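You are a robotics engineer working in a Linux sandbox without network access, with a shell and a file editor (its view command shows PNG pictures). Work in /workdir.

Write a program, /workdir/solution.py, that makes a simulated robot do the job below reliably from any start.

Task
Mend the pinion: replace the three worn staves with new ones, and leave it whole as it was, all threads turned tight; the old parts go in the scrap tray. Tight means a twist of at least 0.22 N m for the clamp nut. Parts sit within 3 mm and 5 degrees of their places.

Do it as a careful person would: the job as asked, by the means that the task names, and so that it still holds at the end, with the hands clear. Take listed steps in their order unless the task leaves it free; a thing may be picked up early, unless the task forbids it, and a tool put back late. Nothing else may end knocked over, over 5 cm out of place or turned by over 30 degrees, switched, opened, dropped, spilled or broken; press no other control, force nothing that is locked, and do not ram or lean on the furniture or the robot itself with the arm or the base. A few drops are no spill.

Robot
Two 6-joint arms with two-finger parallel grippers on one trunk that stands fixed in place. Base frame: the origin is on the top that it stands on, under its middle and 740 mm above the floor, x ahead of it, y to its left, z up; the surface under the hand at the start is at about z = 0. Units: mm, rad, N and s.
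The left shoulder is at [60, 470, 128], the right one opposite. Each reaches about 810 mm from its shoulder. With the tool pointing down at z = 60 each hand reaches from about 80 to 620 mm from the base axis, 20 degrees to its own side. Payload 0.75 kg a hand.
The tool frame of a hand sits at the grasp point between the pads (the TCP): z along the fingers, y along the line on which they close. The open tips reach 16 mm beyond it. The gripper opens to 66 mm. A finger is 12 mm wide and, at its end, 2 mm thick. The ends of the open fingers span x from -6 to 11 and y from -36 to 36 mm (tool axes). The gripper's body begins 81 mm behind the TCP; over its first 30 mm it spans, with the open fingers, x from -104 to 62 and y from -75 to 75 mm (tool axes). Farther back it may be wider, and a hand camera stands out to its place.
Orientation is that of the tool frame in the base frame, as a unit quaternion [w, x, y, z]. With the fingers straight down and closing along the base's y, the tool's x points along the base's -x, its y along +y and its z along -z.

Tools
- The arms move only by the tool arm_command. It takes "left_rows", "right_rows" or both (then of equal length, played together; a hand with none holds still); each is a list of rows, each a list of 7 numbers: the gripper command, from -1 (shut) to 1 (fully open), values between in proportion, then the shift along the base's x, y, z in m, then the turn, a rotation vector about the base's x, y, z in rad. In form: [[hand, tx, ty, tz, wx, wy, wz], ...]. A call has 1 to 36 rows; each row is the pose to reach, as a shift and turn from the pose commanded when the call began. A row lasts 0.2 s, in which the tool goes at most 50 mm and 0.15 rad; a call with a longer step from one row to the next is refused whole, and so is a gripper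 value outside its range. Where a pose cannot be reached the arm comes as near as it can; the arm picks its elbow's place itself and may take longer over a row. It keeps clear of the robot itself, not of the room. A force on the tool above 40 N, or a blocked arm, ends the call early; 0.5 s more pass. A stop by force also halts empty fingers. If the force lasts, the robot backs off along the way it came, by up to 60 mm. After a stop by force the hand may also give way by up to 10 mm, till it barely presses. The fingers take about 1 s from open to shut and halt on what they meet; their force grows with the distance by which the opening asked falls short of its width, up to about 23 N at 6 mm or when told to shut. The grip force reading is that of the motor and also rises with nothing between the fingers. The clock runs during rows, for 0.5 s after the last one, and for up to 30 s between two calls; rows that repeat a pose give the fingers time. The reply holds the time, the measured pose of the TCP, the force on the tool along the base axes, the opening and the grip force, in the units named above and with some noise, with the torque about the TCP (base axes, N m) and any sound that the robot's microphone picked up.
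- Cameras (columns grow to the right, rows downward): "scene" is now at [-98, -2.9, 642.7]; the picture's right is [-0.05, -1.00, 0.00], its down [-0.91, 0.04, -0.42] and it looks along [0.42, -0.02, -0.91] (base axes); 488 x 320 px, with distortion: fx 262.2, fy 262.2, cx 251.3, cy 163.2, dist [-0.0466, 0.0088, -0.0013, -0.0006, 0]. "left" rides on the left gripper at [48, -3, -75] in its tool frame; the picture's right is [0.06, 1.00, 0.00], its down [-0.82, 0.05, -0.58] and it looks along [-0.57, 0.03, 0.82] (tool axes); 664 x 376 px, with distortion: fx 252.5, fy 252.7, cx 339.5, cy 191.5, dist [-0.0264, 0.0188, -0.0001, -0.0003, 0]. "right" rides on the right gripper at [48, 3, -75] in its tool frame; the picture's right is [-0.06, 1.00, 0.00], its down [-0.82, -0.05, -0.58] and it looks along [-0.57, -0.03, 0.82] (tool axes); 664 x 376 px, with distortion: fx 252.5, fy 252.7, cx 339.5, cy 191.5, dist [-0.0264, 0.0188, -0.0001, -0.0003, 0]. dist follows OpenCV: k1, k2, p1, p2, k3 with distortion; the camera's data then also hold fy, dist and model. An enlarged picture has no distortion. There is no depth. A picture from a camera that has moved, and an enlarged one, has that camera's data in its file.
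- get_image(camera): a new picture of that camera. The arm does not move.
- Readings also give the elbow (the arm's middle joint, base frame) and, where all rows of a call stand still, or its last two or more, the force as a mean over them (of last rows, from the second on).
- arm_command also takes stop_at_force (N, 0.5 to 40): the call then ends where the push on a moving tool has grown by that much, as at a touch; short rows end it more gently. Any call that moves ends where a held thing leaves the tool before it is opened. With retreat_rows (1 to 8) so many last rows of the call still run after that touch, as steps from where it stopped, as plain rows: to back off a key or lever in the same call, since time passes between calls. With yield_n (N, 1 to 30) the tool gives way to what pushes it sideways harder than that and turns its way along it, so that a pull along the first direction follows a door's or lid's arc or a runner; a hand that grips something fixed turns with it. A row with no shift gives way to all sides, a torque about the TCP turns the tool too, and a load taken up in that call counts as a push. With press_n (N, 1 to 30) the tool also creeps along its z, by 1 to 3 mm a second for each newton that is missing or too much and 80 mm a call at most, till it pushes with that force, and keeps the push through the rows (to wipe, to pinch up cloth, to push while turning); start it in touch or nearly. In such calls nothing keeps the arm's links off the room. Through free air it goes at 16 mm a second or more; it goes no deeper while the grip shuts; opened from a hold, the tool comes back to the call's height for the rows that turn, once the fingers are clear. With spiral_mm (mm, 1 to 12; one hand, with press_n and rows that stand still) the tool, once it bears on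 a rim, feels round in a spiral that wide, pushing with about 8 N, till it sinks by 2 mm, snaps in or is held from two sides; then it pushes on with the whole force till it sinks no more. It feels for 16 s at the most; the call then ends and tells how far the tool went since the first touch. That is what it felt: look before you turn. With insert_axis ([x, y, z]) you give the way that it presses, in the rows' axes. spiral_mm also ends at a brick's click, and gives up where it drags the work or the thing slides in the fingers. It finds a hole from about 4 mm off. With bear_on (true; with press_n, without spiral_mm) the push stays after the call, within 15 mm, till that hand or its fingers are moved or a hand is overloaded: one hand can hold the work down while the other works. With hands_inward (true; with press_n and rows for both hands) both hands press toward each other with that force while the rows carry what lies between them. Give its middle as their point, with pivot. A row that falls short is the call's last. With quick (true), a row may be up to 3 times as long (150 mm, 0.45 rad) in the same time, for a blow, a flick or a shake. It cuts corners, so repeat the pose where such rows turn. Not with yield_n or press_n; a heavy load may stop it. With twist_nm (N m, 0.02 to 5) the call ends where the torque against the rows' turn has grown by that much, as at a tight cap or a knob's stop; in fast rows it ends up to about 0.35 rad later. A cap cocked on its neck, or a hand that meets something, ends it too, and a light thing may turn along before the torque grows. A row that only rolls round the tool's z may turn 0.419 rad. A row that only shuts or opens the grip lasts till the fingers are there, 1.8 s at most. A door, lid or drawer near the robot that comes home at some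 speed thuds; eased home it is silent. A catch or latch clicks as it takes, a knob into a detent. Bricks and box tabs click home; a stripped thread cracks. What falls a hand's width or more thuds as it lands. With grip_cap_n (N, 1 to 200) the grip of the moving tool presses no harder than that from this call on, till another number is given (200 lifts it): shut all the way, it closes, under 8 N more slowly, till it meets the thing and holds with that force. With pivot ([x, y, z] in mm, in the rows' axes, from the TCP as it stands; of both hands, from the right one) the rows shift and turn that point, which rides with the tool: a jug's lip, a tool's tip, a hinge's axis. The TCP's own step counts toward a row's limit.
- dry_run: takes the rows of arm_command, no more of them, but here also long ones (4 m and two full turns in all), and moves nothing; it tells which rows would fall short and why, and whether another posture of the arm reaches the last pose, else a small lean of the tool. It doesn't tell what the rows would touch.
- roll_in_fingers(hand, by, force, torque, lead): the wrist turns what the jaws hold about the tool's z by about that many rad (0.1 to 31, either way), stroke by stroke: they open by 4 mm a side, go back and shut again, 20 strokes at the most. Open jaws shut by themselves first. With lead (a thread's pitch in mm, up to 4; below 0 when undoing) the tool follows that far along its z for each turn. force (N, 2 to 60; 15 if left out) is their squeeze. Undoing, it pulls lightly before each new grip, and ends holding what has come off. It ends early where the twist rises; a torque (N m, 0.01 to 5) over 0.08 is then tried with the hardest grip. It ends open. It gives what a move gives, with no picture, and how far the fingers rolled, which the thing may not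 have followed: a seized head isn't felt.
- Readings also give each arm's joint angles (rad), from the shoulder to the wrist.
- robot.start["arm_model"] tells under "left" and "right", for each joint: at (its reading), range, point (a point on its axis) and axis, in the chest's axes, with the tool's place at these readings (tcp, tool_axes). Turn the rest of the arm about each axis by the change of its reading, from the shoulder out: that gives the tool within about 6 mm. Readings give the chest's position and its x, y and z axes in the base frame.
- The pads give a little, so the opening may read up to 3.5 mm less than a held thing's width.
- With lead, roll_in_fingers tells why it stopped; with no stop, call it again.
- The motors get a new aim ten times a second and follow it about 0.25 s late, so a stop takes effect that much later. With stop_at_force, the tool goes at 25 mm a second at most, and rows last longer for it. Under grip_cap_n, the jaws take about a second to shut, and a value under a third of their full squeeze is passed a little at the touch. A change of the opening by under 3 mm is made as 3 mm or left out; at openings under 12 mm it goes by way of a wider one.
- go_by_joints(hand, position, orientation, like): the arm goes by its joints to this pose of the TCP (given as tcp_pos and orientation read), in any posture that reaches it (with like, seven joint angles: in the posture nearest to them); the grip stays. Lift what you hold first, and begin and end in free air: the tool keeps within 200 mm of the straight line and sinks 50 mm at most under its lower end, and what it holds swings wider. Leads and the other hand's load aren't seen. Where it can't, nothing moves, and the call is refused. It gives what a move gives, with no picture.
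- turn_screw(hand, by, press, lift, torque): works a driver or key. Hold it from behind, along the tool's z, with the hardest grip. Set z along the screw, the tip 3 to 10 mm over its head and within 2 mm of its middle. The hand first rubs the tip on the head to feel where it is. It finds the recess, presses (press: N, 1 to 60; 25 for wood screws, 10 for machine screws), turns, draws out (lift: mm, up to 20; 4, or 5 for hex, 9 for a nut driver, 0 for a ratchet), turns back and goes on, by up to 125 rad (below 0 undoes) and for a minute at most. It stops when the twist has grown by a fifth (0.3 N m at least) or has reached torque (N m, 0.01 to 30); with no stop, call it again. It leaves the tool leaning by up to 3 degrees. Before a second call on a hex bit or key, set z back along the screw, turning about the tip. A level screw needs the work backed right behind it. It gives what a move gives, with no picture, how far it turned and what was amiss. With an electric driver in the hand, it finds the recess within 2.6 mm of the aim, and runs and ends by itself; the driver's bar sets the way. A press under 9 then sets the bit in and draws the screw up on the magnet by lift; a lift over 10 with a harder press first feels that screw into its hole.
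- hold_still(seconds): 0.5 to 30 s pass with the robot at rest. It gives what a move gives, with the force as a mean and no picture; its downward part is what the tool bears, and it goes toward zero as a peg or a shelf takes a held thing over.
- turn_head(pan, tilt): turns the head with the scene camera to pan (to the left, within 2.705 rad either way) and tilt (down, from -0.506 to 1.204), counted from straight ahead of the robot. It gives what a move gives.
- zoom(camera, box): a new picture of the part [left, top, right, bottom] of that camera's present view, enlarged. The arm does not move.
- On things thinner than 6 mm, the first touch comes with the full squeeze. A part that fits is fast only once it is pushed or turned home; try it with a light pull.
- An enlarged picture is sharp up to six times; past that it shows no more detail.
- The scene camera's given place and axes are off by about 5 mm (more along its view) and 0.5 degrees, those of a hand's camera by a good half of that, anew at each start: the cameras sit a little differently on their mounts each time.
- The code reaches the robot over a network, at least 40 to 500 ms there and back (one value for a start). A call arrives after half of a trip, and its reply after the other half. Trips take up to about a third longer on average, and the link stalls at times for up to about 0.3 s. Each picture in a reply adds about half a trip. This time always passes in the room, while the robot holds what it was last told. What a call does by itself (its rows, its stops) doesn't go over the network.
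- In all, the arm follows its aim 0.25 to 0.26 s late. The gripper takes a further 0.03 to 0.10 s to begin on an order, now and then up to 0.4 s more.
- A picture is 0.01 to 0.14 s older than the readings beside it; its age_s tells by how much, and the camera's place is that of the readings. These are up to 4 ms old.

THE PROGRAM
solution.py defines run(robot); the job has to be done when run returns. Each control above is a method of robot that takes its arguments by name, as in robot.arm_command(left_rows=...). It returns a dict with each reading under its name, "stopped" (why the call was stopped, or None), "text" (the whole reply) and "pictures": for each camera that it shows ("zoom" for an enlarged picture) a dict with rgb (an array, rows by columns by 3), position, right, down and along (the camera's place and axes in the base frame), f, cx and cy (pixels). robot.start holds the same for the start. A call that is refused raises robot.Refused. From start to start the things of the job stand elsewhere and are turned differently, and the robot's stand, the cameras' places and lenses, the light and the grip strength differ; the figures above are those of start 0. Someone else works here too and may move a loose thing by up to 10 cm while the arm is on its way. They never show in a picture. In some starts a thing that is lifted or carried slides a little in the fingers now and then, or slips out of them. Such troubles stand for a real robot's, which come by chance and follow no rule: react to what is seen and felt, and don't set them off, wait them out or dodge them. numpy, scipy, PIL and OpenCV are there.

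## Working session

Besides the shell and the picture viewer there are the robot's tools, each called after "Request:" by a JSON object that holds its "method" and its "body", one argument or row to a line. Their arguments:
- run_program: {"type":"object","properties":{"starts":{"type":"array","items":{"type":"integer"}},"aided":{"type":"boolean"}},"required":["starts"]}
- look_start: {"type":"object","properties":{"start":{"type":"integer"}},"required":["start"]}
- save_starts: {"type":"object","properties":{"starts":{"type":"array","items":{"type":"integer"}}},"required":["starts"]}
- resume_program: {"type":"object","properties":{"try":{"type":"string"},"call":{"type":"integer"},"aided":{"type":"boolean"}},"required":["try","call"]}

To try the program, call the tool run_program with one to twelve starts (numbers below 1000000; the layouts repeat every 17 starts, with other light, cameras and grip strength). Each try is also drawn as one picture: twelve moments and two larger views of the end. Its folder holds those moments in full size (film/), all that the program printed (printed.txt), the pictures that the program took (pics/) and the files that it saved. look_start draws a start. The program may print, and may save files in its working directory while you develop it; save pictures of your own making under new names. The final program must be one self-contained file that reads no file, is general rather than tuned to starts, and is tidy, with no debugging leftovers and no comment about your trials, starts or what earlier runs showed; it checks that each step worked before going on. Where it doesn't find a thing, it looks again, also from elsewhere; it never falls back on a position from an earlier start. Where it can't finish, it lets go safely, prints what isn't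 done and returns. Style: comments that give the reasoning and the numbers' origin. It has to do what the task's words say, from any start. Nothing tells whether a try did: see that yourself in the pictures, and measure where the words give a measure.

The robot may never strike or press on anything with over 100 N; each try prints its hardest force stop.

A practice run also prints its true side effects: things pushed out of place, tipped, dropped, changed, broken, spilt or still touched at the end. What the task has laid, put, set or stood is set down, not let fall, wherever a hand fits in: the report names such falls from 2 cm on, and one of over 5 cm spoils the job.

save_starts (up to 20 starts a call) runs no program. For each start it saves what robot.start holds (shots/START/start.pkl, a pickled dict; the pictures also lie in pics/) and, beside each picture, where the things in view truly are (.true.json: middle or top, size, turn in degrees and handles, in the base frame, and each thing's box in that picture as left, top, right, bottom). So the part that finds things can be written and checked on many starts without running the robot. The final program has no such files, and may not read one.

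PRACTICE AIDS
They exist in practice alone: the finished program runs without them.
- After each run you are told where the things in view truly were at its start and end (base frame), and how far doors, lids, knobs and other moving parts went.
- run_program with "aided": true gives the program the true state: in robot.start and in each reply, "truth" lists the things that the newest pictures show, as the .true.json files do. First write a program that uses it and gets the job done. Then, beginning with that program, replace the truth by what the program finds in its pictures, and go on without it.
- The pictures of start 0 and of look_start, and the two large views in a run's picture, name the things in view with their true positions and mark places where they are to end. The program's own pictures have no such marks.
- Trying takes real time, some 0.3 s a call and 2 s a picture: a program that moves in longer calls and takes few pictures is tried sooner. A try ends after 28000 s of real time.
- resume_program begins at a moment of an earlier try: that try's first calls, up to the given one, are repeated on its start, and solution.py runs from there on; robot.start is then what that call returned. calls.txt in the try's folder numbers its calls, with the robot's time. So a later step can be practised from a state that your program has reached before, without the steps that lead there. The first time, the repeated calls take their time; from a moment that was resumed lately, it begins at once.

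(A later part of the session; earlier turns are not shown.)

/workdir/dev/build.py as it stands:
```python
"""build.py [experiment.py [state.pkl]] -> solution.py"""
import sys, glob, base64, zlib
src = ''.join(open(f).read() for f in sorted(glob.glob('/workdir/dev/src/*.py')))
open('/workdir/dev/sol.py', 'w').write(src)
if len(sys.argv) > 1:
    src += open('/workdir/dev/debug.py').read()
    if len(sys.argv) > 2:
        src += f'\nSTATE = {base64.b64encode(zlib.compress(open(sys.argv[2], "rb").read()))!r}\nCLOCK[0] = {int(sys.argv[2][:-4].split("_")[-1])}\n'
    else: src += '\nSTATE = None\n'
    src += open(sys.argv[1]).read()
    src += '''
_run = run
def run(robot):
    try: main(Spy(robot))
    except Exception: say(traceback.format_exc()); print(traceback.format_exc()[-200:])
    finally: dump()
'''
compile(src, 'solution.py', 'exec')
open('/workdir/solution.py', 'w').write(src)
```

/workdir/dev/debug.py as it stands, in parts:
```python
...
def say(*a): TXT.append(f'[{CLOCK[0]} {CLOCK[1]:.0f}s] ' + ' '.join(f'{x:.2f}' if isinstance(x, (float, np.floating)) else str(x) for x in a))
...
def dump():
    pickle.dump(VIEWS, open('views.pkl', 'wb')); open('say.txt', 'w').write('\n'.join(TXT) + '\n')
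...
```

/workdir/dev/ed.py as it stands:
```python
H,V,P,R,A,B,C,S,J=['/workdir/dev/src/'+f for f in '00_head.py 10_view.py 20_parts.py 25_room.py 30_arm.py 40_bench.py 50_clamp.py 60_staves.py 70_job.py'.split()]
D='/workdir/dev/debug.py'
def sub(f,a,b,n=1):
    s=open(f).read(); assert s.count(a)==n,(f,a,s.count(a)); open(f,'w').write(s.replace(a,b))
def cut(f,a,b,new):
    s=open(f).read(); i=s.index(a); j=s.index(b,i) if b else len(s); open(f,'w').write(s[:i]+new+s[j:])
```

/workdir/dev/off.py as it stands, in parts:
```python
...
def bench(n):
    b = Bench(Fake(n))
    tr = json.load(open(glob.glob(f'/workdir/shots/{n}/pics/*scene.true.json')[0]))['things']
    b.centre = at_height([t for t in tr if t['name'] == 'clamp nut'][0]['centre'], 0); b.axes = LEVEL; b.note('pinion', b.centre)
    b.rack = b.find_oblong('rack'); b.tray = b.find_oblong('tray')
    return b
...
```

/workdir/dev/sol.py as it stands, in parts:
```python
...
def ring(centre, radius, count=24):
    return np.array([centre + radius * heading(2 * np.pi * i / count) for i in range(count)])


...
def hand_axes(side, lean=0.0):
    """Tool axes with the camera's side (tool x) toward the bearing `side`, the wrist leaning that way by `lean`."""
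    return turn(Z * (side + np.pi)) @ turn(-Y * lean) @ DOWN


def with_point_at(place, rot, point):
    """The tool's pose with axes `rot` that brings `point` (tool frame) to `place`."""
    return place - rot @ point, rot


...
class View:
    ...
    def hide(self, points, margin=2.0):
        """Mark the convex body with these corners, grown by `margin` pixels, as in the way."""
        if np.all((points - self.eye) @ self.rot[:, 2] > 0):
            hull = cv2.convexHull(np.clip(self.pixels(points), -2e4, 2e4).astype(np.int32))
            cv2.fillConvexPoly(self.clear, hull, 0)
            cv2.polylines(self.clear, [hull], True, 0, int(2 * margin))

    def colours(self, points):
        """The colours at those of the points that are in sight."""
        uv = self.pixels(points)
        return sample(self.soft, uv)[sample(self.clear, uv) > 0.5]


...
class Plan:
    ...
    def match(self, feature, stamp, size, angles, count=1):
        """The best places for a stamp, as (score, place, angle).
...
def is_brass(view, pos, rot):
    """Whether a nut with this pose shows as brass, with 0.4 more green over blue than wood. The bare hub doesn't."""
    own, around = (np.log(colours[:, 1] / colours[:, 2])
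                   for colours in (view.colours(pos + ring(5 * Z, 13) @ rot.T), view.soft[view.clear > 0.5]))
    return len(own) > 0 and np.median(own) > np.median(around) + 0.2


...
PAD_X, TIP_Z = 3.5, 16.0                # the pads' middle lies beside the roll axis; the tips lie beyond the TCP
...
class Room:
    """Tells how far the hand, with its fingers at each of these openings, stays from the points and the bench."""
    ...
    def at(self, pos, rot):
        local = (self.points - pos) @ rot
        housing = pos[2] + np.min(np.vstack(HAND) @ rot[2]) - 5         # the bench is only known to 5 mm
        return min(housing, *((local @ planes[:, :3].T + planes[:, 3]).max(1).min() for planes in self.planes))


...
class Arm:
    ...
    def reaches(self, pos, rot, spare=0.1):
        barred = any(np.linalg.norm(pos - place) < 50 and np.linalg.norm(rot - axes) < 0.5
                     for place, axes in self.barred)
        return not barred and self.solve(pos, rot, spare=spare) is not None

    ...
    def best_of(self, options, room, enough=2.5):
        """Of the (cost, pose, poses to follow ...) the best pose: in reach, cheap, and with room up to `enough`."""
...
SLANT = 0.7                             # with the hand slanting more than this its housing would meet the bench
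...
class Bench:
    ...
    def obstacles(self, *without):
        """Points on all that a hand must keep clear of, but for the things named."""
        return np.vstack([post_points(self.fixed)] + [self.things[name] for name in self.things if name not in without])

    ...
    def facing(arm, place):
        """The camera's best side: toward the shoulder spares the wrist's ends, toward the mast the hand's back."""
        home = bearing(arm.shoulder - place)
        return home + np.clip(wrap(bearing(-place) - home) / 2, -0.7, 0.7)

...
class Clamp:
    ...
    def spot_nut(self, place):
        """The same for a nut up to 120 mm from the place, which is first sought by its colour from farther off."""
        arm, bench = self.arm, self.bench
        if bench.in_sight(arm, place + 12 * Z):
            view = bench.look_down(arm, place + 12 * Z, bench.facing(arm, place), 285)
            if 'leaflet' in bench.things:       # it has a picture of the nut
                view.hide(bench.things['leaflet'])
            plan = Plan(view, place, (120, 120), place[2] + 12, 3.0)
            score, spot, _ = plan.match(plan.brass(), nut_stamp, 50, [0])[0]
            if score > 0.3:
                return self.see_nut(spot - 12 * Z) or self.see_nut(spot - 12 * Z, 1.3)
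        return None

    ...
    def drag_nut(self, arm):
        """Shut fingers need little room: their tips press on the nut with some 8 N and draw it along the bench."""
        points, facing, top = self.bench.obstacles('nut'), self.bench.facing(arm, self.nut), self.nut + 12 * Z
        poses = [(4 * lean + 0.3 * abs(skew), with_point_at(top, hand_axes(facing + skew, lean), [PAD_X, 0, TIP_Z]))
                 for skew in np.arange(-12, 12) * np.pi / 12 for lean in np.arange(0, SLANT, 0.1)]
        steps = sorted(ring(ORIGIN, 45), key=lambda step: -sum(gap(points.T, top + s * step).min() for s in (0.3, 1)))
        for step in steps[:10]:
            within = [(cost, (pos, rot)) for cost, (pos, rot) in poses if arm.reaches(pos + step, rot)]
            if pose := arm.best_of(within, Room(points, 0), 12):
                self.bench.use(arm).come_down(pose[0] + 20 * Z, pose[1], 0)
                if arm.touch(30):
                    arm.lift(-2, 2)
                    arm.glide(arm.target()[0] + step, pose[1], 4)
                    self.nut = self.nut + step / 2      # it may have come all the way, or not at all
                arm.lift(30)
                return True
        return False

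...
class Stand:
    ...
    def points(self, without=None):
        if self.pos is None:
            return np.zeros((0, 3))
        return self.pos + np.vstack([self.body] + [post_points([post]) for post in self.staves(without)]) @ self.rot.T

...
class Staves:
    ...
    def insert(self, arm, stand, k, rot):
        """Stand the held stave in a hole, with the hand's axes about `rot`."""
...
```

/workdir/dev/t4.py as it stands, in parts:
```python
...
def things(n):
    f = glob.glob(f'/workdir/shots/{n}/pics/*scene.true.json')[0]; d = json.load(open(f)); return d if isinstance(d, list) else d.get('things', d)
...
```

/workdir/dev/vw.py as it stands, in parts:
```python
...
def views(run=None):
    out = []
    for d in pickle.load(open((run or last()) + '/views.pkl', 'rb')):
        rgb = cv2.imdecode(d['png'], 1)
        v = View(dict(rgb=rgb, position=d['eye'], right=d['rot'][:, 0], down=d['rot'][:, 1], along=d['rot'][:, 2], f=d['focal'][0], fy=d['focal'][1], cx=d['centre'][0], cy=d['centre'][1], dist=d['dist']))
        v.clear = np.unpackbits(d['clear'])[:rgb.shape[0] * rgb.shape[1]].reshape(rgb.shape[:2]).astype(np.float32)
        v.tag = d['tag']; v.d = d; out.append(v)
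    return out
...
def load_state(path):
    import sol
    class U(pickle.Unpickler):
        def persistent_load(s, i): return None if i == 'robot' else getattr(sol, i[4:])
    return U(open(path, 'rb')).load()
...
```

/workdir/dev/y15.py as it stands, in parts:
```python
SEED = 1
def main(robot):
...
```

View /workdir/pics/m.png

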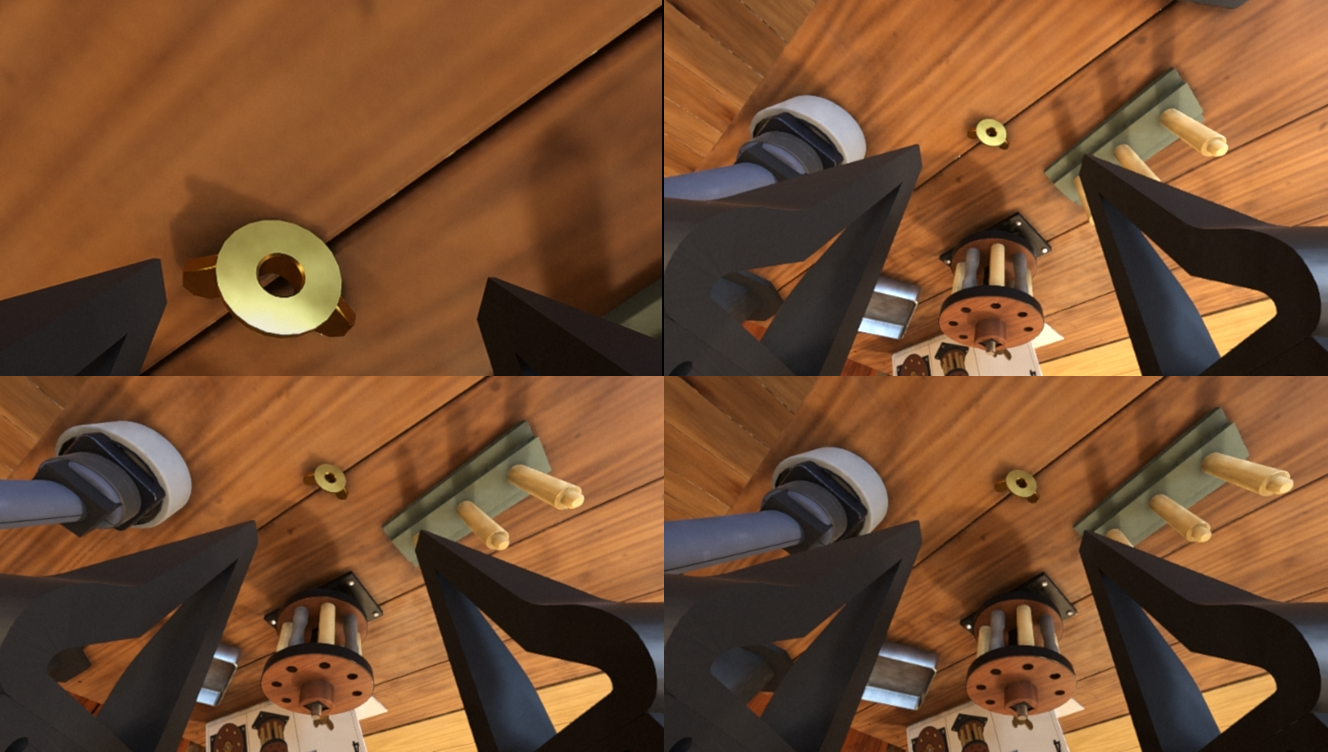

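```bash
cd /workdir && sed -n 1,33p dev/vw.py; grep -n "VIEWS\|def _keep\|def _locate" -A0 dev/debug.py; sed -n '/^def _locate/,/^locate/p' dev/debug.py; sed -n '/^class Plan/,/def leave_out/p' dev/src/10_view.py; sed -n '/^class View/,/def placed/p' dev/src/10_view.py; du -sh runs/05*/views.pkl | head -3
```

```text
import sys, glob, pickle
sys.path.insert(0, '/workdir/dev')
from sol import *
np.set_printoptions(linewidth=200, suppress=True, precision=2)
def last(k=-1): return sorted(glob.glob('/workdir/runs/*'))[k]
def views(run=None):
    out = []
    for d in pickle.load(open((run or last()) + '/views.pkl', 'rb')):
        rgb = cv2.imdecode(d['png'], 1)
        v = View(dict(rgb=rgb, position=d['eye'], right=d['rot'][:, 0], down=d['rot'][:, 1], along=d['rot'][:, 2], f=d['focal'][0], fy=d['focal'][1], cx=d['centre'][0], cy=d['centre'][1], dist=d['dist']))
        v.clear = np.unpackbits(d['clear'])[:rgb.shape[0] * rgb.shape[1]].reshape(rgb.shape[:2]).astype(np.float32)
        v.tag = d['tag']; v.d = d; out.append(v)
    return out
def show(v, pts=None, scale=1, gamma=.8, mask=True, col=(0, 255, 0), label=True):
    im = (255 * (v.rgb / 255) ** gamma).astype(np.uint8)
    if mask:
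        e = cv2.morphologyEx((v.clear > .5).astype(np.uint8), cv2.MORPH_GRADIENT, np.ones((2, 2))) > 0; im[e] = (0, 160, 255)
    im = cv2.resize(im, None, fx=scale, fy=scale, interpolation=cv2.INTER_CUBIC if scale > 1 else cv2.INTER_AREA)
    if pts is not None:
        if pts.ndim == 3: pts = pts[:, 0]
        for u in v.pixels(pts):
            if np.all(np.abs(u) < 5000): cv2.circle(im, tuple(int(((x + .5) * scale - .5) * 16) for x in u), 12, col, -1, cv2.LINE_AA, 4)
    if label and hasattr(v, 'tag'): cv2.putText(im, f"{v.tag} {v.d['call']}", (4, 14), 0, .5, (255, 255, 255), 1, cv2.LINE_AA)
    return im
def sheet(ims, cols=2, out='/workdir/pics/m.png'):
    H = max(i.shape[0] for i in ims); W = max(i.shape[1] for i in ims); rows = -(-len(ims) // cols)
    M = np.zeros((rows * H, min(cols, len(ims)) * W, 3), np.uint8)
    for k, i in enumerate(ims): M[k // cols * H:k // cols * H + i.shape[0], k % cols * W:k % cols * W + i.shape[1]] = i
    cv2.imwrite(out, M[..., ::-1])
def load_state(path):
    import sol
    class U(pickle.Unpickler):
        def persistent_load(s, i): return None if i == 'robot' else getattr(sol, i[4:])
6:PNG = True; TXT = []; VIEWS = []; CLOCK = [0, 0]
--
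10:    VIEWS.append(dict(tag=tag, call=CLOCK[0], png=png, eye=view.eye, rot=view.rot, focal=view.focal, centre=view.centre, dist=view.dist,
--
13:    pickle.dump(VIEWS, open('views.pkl', 'wb')); open('say.txt', 'w').write('\n'.join(TXT) + '\n')
--
60:    if VIEWS and VIEWS[-1].get('id') == id(view.rgb) and VIEWS[-1]['call'] == CLOCK[0] and np.allclose(VIEWS[-1]['eye'], view.eye):
61:        VIEWS[-1]['pts'] = np.vstack([VIEWS[-1]['pts'], posed(view, shape, fit.pos, fit.rot)[:, 0]])
class Plan:
    """A view redrawn as a map of the level `z` around `middle`, `half` mm each way, `step` mm to the cell."""

    def __init__(self, view, middle, half, z, step=2.0):
        self.step = step
        x, y = (middle[i] + np.arange(-half[i], half[i] + step / 2, step) for i in (0, 1))
        self.points = np.stack(np.broadcast_arrays(x[:, None], y, float(z)), -1)
        uv = view.pixels(self.points)
        self.known = sample(view.clear, uv) > 0.5
        self.logs = np.log(sample(view.soft, uv)).astype(np.float32)

    def unlike_wood(self):
        """0 for the bench, rising to 1 for what is grey or green. Red over green doesn't change in a shadow."""
        redness = self.logs[..., 0] - self.logs[..., 1]
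        wood = np.percentile(redness[self.known], 65)       # most of any view is bench, and that is the reddest
        return np.clip((wood - redness - 0.05) / 0.25, 0, 1)

    def brass(self):
        """Up to 1 for what has more green over blue than all around it, as brass has by 0.4."""
        yellow = cv2.GaussianBlur(self.logs[..., 1] - self.logs[..., 2], (0, 0), 3 / self.step)
        return np.clip((yellow - ndimage.median_filter(yellow, int(75 / self.step))) / 0.35, 0, 1)

    def pale_strips(self):
        """Up to 1 for what is under 40 mm across and less red than all around it, as a stave is by 0.13 or more."""
        pale = cv2.GaussianBlur(self.logs[..., 1] - self.logs[..., 0], (0, 0), 2 / self.step)
        return np.clip((pale - ndimage.grey_opening(pale, int(40 / self.step)) - 0.04) / 0.12, 0, 1)

    def dark_spots(self):
        """Up to 1 for what is under 22 mm across and darker than all around it."""
        red = self.logs[..., 0]
        return np.clip((ndimage.grey_closing(red, int(22 / self.step)) - red) / 0.3, 0, 1)

    def leave_out(self, points, margin=0.0):
class View:
    """A picture with its camera's place `eye` and axes `rot` (columns: right, down, along)."""

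    def __init__(self, picture):
        self.rgb = picture['rgb'].astype(np.float32)
        self.soft = cv2.GaussianBlur(self.rgb, (0, 0), 0.8) + 8    # the 8 keeps grain in the dark from counting
        self.grain = np.median(np.abs(np.diff(self.soft, axis=1)), (0, 1))      # from one pixel to the next
        self.eye = np.array(picture['position'], float)
        self.rot = Rotation.from_matrix(np.array([picture[k] for k in ('right', 'down', 'along')]).T).as_matrix()
        self.focal = np.array([picture['f'], picture.get('fy', picture['f'])], float)
        self.centre = np.array([picture['cx'], picture['cy']], float)
        self.dist = np.array(picture.get('dist', np.zeros(5)), float)
        self.clear = np.ones(self.rgb.shape[:2], np.float32)       # 0 where something known is in the way
        self.clear[:3] = self.clear[-3:] = self.clear[:, :3] = self.clear[:, -3:] = 0

    def placed(self, eye, rot):
23M	runs/050_start0/views.pkl
21M	runs/050_start1/views.pkl
24M	runs/050_start12/views.pkl
```

```bash
cd /workdir && cat > dev/t41.py <<'EOF'
import sys, glob, re, pickle; sys.path.insert(0,'/workdir/dev')
import numpy as np, vw
from sol import *
rows = []
for run in sorted(glob.glob('runs/04[6-9]_*') + glob.glob('runs/05[01]_*')):
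    try: V = vw.views(run)
    except Exception: continue
    fits = {}
    for l in open(run + '/say.txt'):
        m = re.match(r'\[(\d+) .*FIT see_nut\S* \[([^\]]*)\].*share (\S+) n (\d+)', l)
        if m and float(m[3]) > 0.55 and int(m[4]) > fits.get(int(m[1]), (0,))[0]: fits[int(m[1])] = (int(m[4]), np.array(m[2].split(), float))
    last = None
    for v in V:
        if v.tag == 'see_nut' and v.d['call'] in fits:
            p = fits[v.d['call']][1]
            if p[2] > 30 or (last is not None and np.linalg.norm(p - last) < 4): continue
            last = p
            pts = np.vstack([ring(p, r, 16) for r in (4, 8, 11, 14)])
            own = np.log(v.colours(pts)); bg = np.median(np.log(v.soft[v.clear > .5]), 0)
            if len(own) > 30: rows.append((run, v.d['call'], p, own - bg))
    del V
pickle.dump(rows, open('/tmp/nutcol.pkl', 'wb'))
print(len(rows))
for a in (0, .3, .5, .7):
    f = np.array([np.clip((o @ [-a, 1, a - 1]), 0, None).mean() for *_, o in rows])
    print(a, np.percentile(f, [0, 1, 5, 25, 50, 75]).round(2))
EOF
python3 dev/t41.py
```

```text
285
0 [0.21 0.25 0.29 0.34 0.38 0.42]
0.3 [0.11 0.16 0.19 0.23 0.26 0.28]
0.5 [0.06 0.11 0.12 0.15 0.18 0.19]
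0.7 [0.02 0.03 0.05 0.08 0.1  0.11]
```

```bash
cd /workdir && cat > dev/t42.py <<'EOF'
import sys, glob; sys.path.insert(0,'/workdir/dev')
import numpy as np, cv2
from scipy import ndimage
fs = ['runs/051_start12/pics/414_left.png', 'runs/051_start12/pics/416_scene.png', 'runs/051_start12/pics/310_left.png']
rng = np.random.default_rng(int(sys.argv[1]))
al = [f for f in glob.glob('runs/05[01]_*/pics/*_left.png') + glob.glob('runs/05[01]_*/pics/*_right.png') if int(f.split('/')[-1][:3]) > 100]
fs = fs[:2] + list(rng.choice(al, 3)) if sys.argv[1] == '0' else list(rng.choice(al, 5))
out = []
for f in fs:
    im = cv2.resize(cv2.imread(f), (443, 250), interpolation=cv2.INTER_AREA); L = np.log(cv2.GaussianBlur(im[..., ::-1].astype(np.float32), (0, 0), .8) + 8)
    row = [im]
    for w in ([0, 1, -1], [-1, 2, -1]):
        y = cv2.GaussianBlur((L @ np.array(w, np.float32)), (0, 0), 1.5)
        ft = np.clip((y - ndimage.median_filter(y, 41)) / .35, 0, 1)
        row.append(np.dstack([(ft * 255).astype(np.uint8)] * 3))
    out.append(np.hstack(row))
cv2.imwrite('pics/m.png', np.vstack(out))
EOF
python3 dev/t42.py 0
```

```text
(no output)
```

View /workdir/pics/m.png

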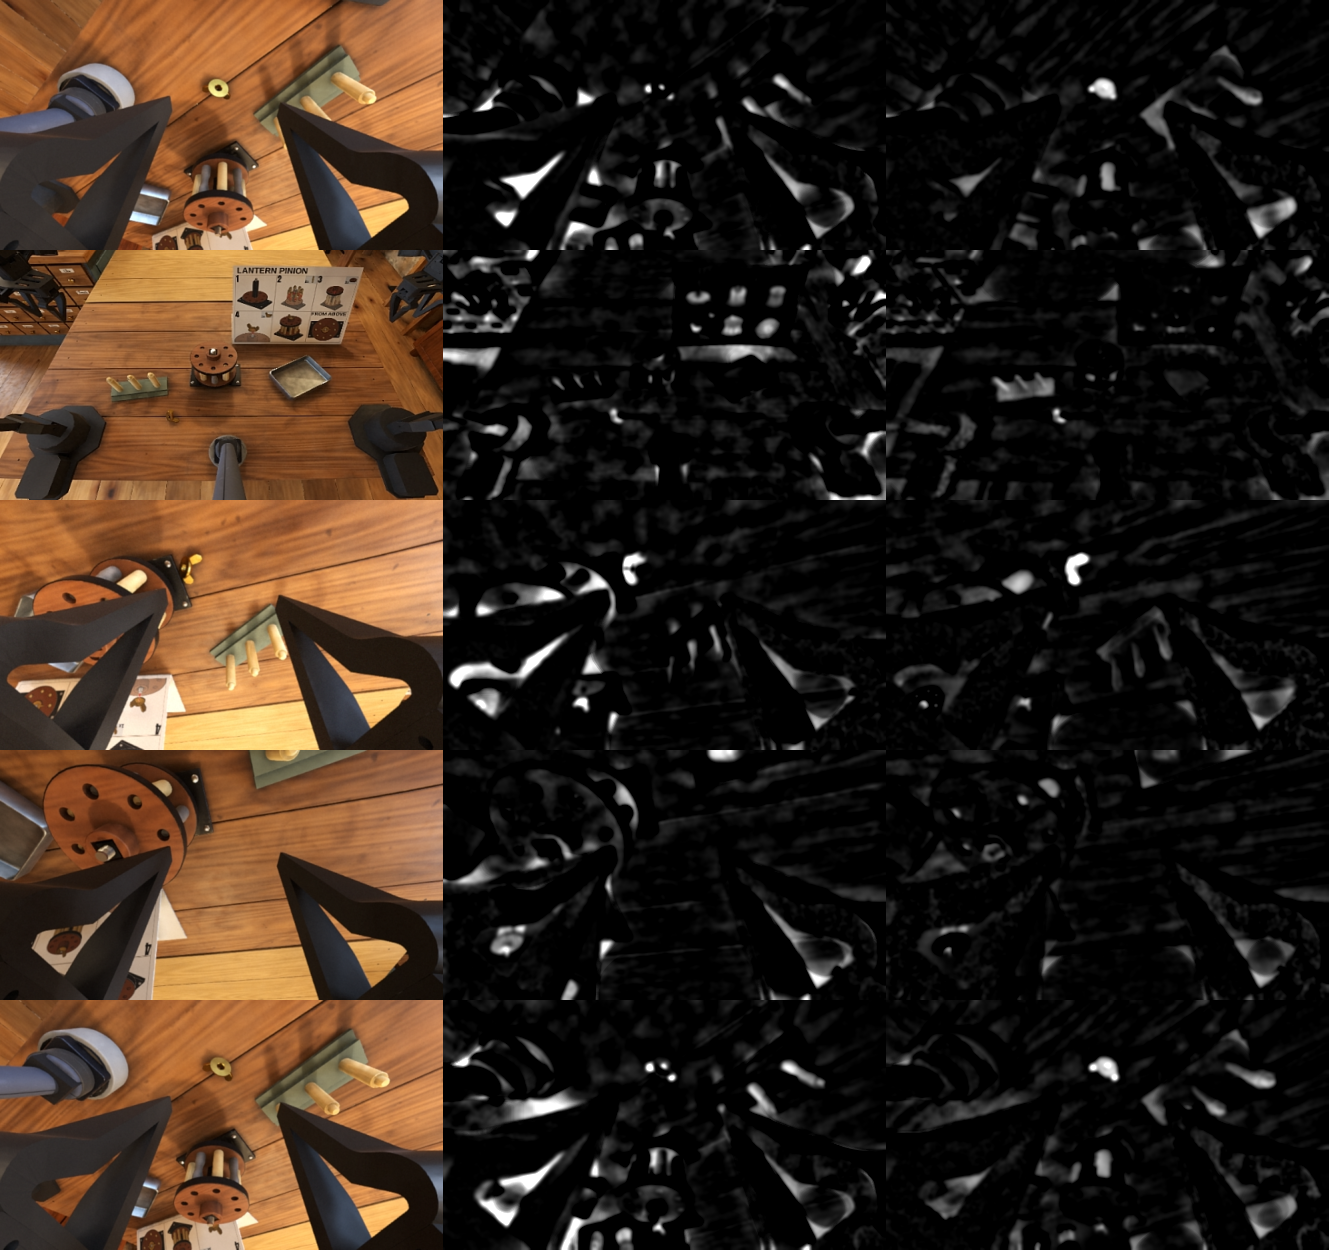

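```bash
cd /workdir && cat > dev/t43.py <<'EOF'
import sys, glob, re, pickle; sys.path.insert(0,'/workdir/dev')
import numpy as np, vw
from sol import *
rows = []
for run in sorted(glob.glob('runs/04[3-7]_*')):
    try: V = vw.views(run)
    except Exception: continue
    fits = {}
    for l in open(run + '/say.txt'):
        m = re.match(r'\[(\d+) .*FIT see_nut\S* \[([^\]]*)\].*share (\S+) n (\d+)', l)
        if m and int(m[4]) > fits.get(int(m[1]), (0,))[0]: fits[int(m[1])] = (int(m[4]), np.array(m[2].split(), float), float(m[3]))
    for v in V:
        if v.tag == 'see_nut' and v.d['call'] in fits:
            n, p, sh = fits[v.d['call']]
            if p[2] < 130: continue
            own = np.log(v.colours(ring(p - 7 * Z, 13))); bg = np.log(v.soft[v.clear > .5])
            if len(own): rows.append([sh] + [np.median(own @ w) - np.median(bg @ w) for w in ([0, 1, -1], [-1, 2, -1])])
    del V
rows = np.array(rows)
for name, k in (('nut', rows[:, 0] > .55), ('other', rows[:, 0] < .5)):
    print(name, k.sum(), [np.percentile(rows[k, j], [0, 1, 5, 50, 95, 100]).round(2) for j in (1, 2)])
print(rows[(rows[:, 0] > .4) & (rows[:, 0] < .55)].round(2))
R = pickle.load(open('/tmp/nutcol.pkl', 'rb'))
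print([np.percentile([np.median(o[len(o)//2:] @ w) for *_, o in R], [0, 1, 5, 50, 95]).round(2) for w in ([0, 1, -1], [-1, 2, -1])])
EOF
python3 dev/t43.py
```

```text
nut 240 [array([0.07, 0.18, 0.39, 0.48, 0.64, 0.67]), array([0.26, 0.29, 0.44, 0.54, 0.59, 0.61])]
other 140 [array([-0.33, -0.26, -0.16,  0.01,  0.39,  0.55]), array([-0.08, -0.08, -0.06,  0.  ,  0.44,  0.49])]
[[ 0.49  0.41  0.49]
 [ 0.53  0.51  0.53]
 [ 0.42 -0.03 -0.05]
 [ 0.46  0.11  0.02]
 [ 0.46  0.09  0.05]
 [ 0.46  0.08  0.04]
 [ 0.49 -0.01 -0.04]
 [ 0.45 -0.01 -0.05]
 [ 0.49 -0.   -0.07]
 [ 0.42  0.   -0.04]
 [ 0.43  0.   -0.04]
 [ 0.41  0.   -0.04]
 [ 0.43 -0.02 -0.04]
 [ 0.45  0.24  0.02]
 [ 0.45  0.27  0.02]
 [ 0.45  0.31  0.03]
 [ 0.47  0.07  0.01]
 [ 0.41 -0.02 -0.06]
 [ 0.43 -0.01 -0.05]
 [ 0.44 -0.03 -0.06]
 [ 0.42 -0.02 -0.03]
 [ 0.41 -0.   -0.04]
 [ 0.44 -0.01 -0.04]
 [ 0.46  0.09 -0.01]
 [ 0.44 -0.   -0.03]
 [ 0.43 -0.01 -0.04]
 [ 0.47  0.13  0.02]
 [ 0.41  0.01 -0.04]
 [ 0.44  0.01 -0.05]
 [ 0.43 -0.01 -0.05]
 [ 0.44 -0.01 -0.05]
 [ 0.44 -0.01 -0.04]
 [ 0.42  0.   -0.04]
 [ 0.46 -0.   -0.06]
 [ 0.46 -0.02 -0.07]
 [ 0.43 -0.   -0.04]
 [ 0.46 -0.01 -0.03]
 [ 0.45 -0.01 -0.06]
 [ 0.43 -0.02 -0.07]
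 [ 0.44 -0.01 -0.03]
 [ 0.46  0.09  0.07]
 [ 0.46  0.22  0.04]
 [ 0.43  0.08  0.02]
 [ 0.46 -0.01 -0.05]
 [ 0.45 -0.   -0.04]]
[array([-0.15,  0.14,  0.21,  0.48,  0.59]), array([0.02, 0.11, 0.23, 0.41, 0.5 ])]
```

```bash
cd /workdir && grep -n "RED = \|^RED\|ANY" dev/src/00_head.py dev/src/10_view.py | head -5; cat > /tmp/e.py <<'EOF'
import sys; sys.path.insert(0,'/workdir/dev')
from ed import *
sub(V, '''        """Up to 1 for what has more green over blue than all around it, as brass has by 0.4."""
        yellow = cv2.GaussianBlur(self.logs[..., 1] - self.logs[..., 2], (0, 0), 3 / self.step)
''', '''        """Up to 1 for what is more brassy than all around it."""
        yellow = cv2.GaussianBlur(self.logs @ BRASSY, (0, 0), 3 / self.step)
''')
sub(V, "class Plan:\n", '''# Weights on the logarithms of red, green and blue. By these wood and steel are alike, while brass, whether dull or
# gleaming, comes out some 0.4 higher.
BRASSY = np.array([-1, 2, -1], np.float32)


class Plan:
''')
cut(P, '''    """Whether a nut with this pose shows as brass''', "    return len(own) > 0 and", '''    """Whether a nut with this pose shows as brass; the bare hub, which has much the same outline, doesn't."""
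    own, around = (np.log(colours) @ BRASSY
                   for colours in (view.colours(pos + ring(5 * Z, 13) @ rot.T), view.soft[view.clear > 0.5]))
''')
sub(P, "np.median(around) + 0.2", "np.median(around) + 0.15")
sub(C, '''            if 'leaflet' in bench.things:       # it has a picture of the nut
                view.hide(bench.things['leaflet'])
''', '')
EOF
python3 /tmp/e.py; python3 dev/build.py dev/y15.py; ls runs/051_start6/*.pkl; cat > dev/t44.py <<'EOF'
import sys, glob; sys.path.insert(0,'/workdir/dev')
import numpy as np, vw
from sol import *
st = vw.load_state(sorted(glob.glob('runs/051_start6/state_let_go*'))[0]); bench, clamp = st[0], st[1]
arm = bench.arms[0]; nut = np.array([127.9, 175.2, -3.3]); top = nut + 12 * Z
print({k: v.mean(0).round() for k, v in bench.things.items()}, arm.barred)
room = Room(bench.obstacles('nut'), 0); facing = bench.facing(arm, nut)
for lean in np.arange(0, SLANT, .1):
    print(round(lean, 1), ' '.join(f"{room.at(*p):4.0f}{'+' if arm.reaches(*p) else '-'}" for p in [with_point_at(top, hand_axes(facing + s, lean), [PAD_X, 0, TIP_Z]) for s in np.arange(-12, 12) * np.pi / 12]))
EOF
python3 dev/t44.py
```

```text
dev/src/10_view.py:6:RED = np.array([1.0, 0.0, 0.0])         # wood against iron, holes and fingers differs most in red
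dev/src/10_view.py:8:ANY = np.zeros(3)                       # for edges whose colours depend on the light or on what lies behind
dev/src/10_view.py:143:                    edges.append(line_edge(a, b, normals.sum(0), ANY, int(np.ceil(np.linalg.norm(b - a) / 1.5))))
dev/src/10_view.py:185:    least = np.maximum(0.02, 2.5 * contrast(view.grain, 0, level, ANY))
runs/051_start6/state_let_go_410.pkl
runs/051_start6/state_nut_off_152.pkl
runs/051_start6/state_nut_off_234.pkl
runs/051_start6/state_nut_off_28.pkl
runs/051_start6/state_nut_off_281.pkl
runs/051_start6/state_nut_off_369.pkl
runs/051_start6/state_survey_0.pkl
runs/051_start6/state_take_nut_137.pkl
runs/051_start6/state_take_nut_186.pkl
runs/051_start6/state_take_nut_265.pkl
runs/051_start6/state_take_nut_310.pkl
runs/051_start6/views.pkl
{'leaflet': array([ 424., -101.,  130.]), 'pinion': array([194.,  36.,  75.]), 'rack': array([133., 264.,  52.]), 'tray': array([ 217., -240.,   35.]), 'nut': array([128., 175.,  15.])} []
0.0   -8+   -8+   -8+   -8+   -6+   -6+   -6+   -6+   -8+  -22+  -23+  -22+  -14+   -8+   -8+   -8+   -8+   -8+   -8+   -8+   -8+   -8-   -8+   -8+
0.1   -9+  -10+  -11+  -11+  -11+  -11+  -11+  -11+  -11+  -14+  -18+  -16+   -9+   -7+   -6+   -5+   -3+   -2+   -7+   -5+   -5+   -6-   -7-   -8+
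0.2   -9+  -11+  -14+  -15+  -15+  -15+  -15+  -15+  -14+  -14+  -12+  -10+  -10+   -5+   -3+   -2+   -2+   -2+  -10+  -11+   -4+  -11-  -13-  -12+
0.3  -11+  -13+  -15+  -17+  -18+  -18+  -18+  -18+  -19+  -16+  -13+  -11+  -11+   -2+   -1+   -2+   -2+   -2+  -12+  -16+  -11+  -17-  -22-  -19+
0.4  -15+  -18+  -16+  -18+  -20+  -20+  -20+  -20+  -23+  -16+  -12+  -17+  -11+   -1+   -1+   -1+   -2+   -2+  -13+  -17+  -16+  -22-  -23-  -22+
0.5  -20+  -20+  -18+  -18+  -20+  -20+  -21+  -19+  -23+  -16-  -17-  -19+  -11+   -1+   -1+   -1+   -1+   -1+  -14+  -19+  -19-  -22-  -23-  -22+
0.6  -24+  -19+  -19+  -17+  -20+  -20+  -21+  -20+  -23+  -18-  -19-  -20+  -11+   -1+   -1+   -1+   -1+   -1+  -14+  -20+  -24-  -25-  -24-  -25+
```

```bash
cd /workdir && cat > /tmp/e.py <<'EOF'
import sys; sys.path.insert(0,'/workdir/dev')
from ed import *
sub(C, '''        for step in steps[:10]:
''', '''        room = Room(points[points[:, 2] > 20], 0)       # on the nut the tips are clear of what is lower
        for step in steps[:10]:
''')
sub(C, "arm.best_of(within, Room(points, 0), 12)", "arm.best_of(within, room, 12)")
EOF
python3 /tmp/e.py; sed -i 's/^SEED = 1/SEED = 2/' dev/y15.py; python3 dev/build.py dev/y15.py; sed -i 's/room = Room(bench.obstacles(.nut.), 0)/pts = bench.obstacles("nut"); room = Room(pts[pts[:,2]>20], 0)/' dev/t44.py; python3 dev/t44.py; awk 'length>120' dev/src/*.py
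```

```text
{'leaflet': array([ 424., -101.,  130.]), 'pinion': array([194.,  36.,  75.]), 'rack': array([133., 264.,  52.]), 'tray': array([ 217., -240.,   35.]), 'nut': array([128., 175.,  15.])} []
0.0   -8+   -8+   -8+   -8+   -6+   -6+   -6+   -6+   -8+  -22+  -23+  -22+  -14+   -8+   -8+   -8+   -8+   -8+   -8+   -8+   -8+   -8-   -8+   -8+
0.1   -9+  -10+  -11+  -11+  -11+  -11+  -11+  -11+  -11+  -14+  -18+  -16+   -9+   -7+   -6+   -5+   -3+   -2+   -7+   -5+   -5+   -6-   -7-   -8+
0.2   -9+  -11+  -14+  -15+  -15+  -15+  -15+  -15+  -14+  -14+  -12+  -10+  -10+   -5+   -3+    0+    2+   -0+  -10+  -11+   -4+  -11-  -13-  -12+
0.3  -11+  -13+  -15+  -17+  -18+  -18+  -18+  -18+  -19+  -16+  -13+  -11+  -11+   -2+    1+    2+    3+   -0+  -12+  -16+  -11+  -17-  -22-  -19+
0.4  -15+  -18+  -16+  -18+  -20+  -20+  -20+  -20+  -23+  -16+  -12+  -17+  -11+   -1+    4+    6+    3+   -0+  -13+  -17+  -16+  -22-  -23-  -22+
0.5  -20+  -20+  -18+  -18+  -20+  -20+  -21+  -19+  -23+  -16-  -17-  -19+  -11+   -1+    4+    9+    4+   -0+  -14+  -19+  -19-  -22-  -23-  -22+
0.6  -24+  -19+  -19+  -17+  -20+  -20+  -21+  -20+  -23+  -18-  -19-  -20+  -11+   -1+    5+   12+    5+   -0+  -14+  -20+  -24-  -25-  -24-  -25+
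```

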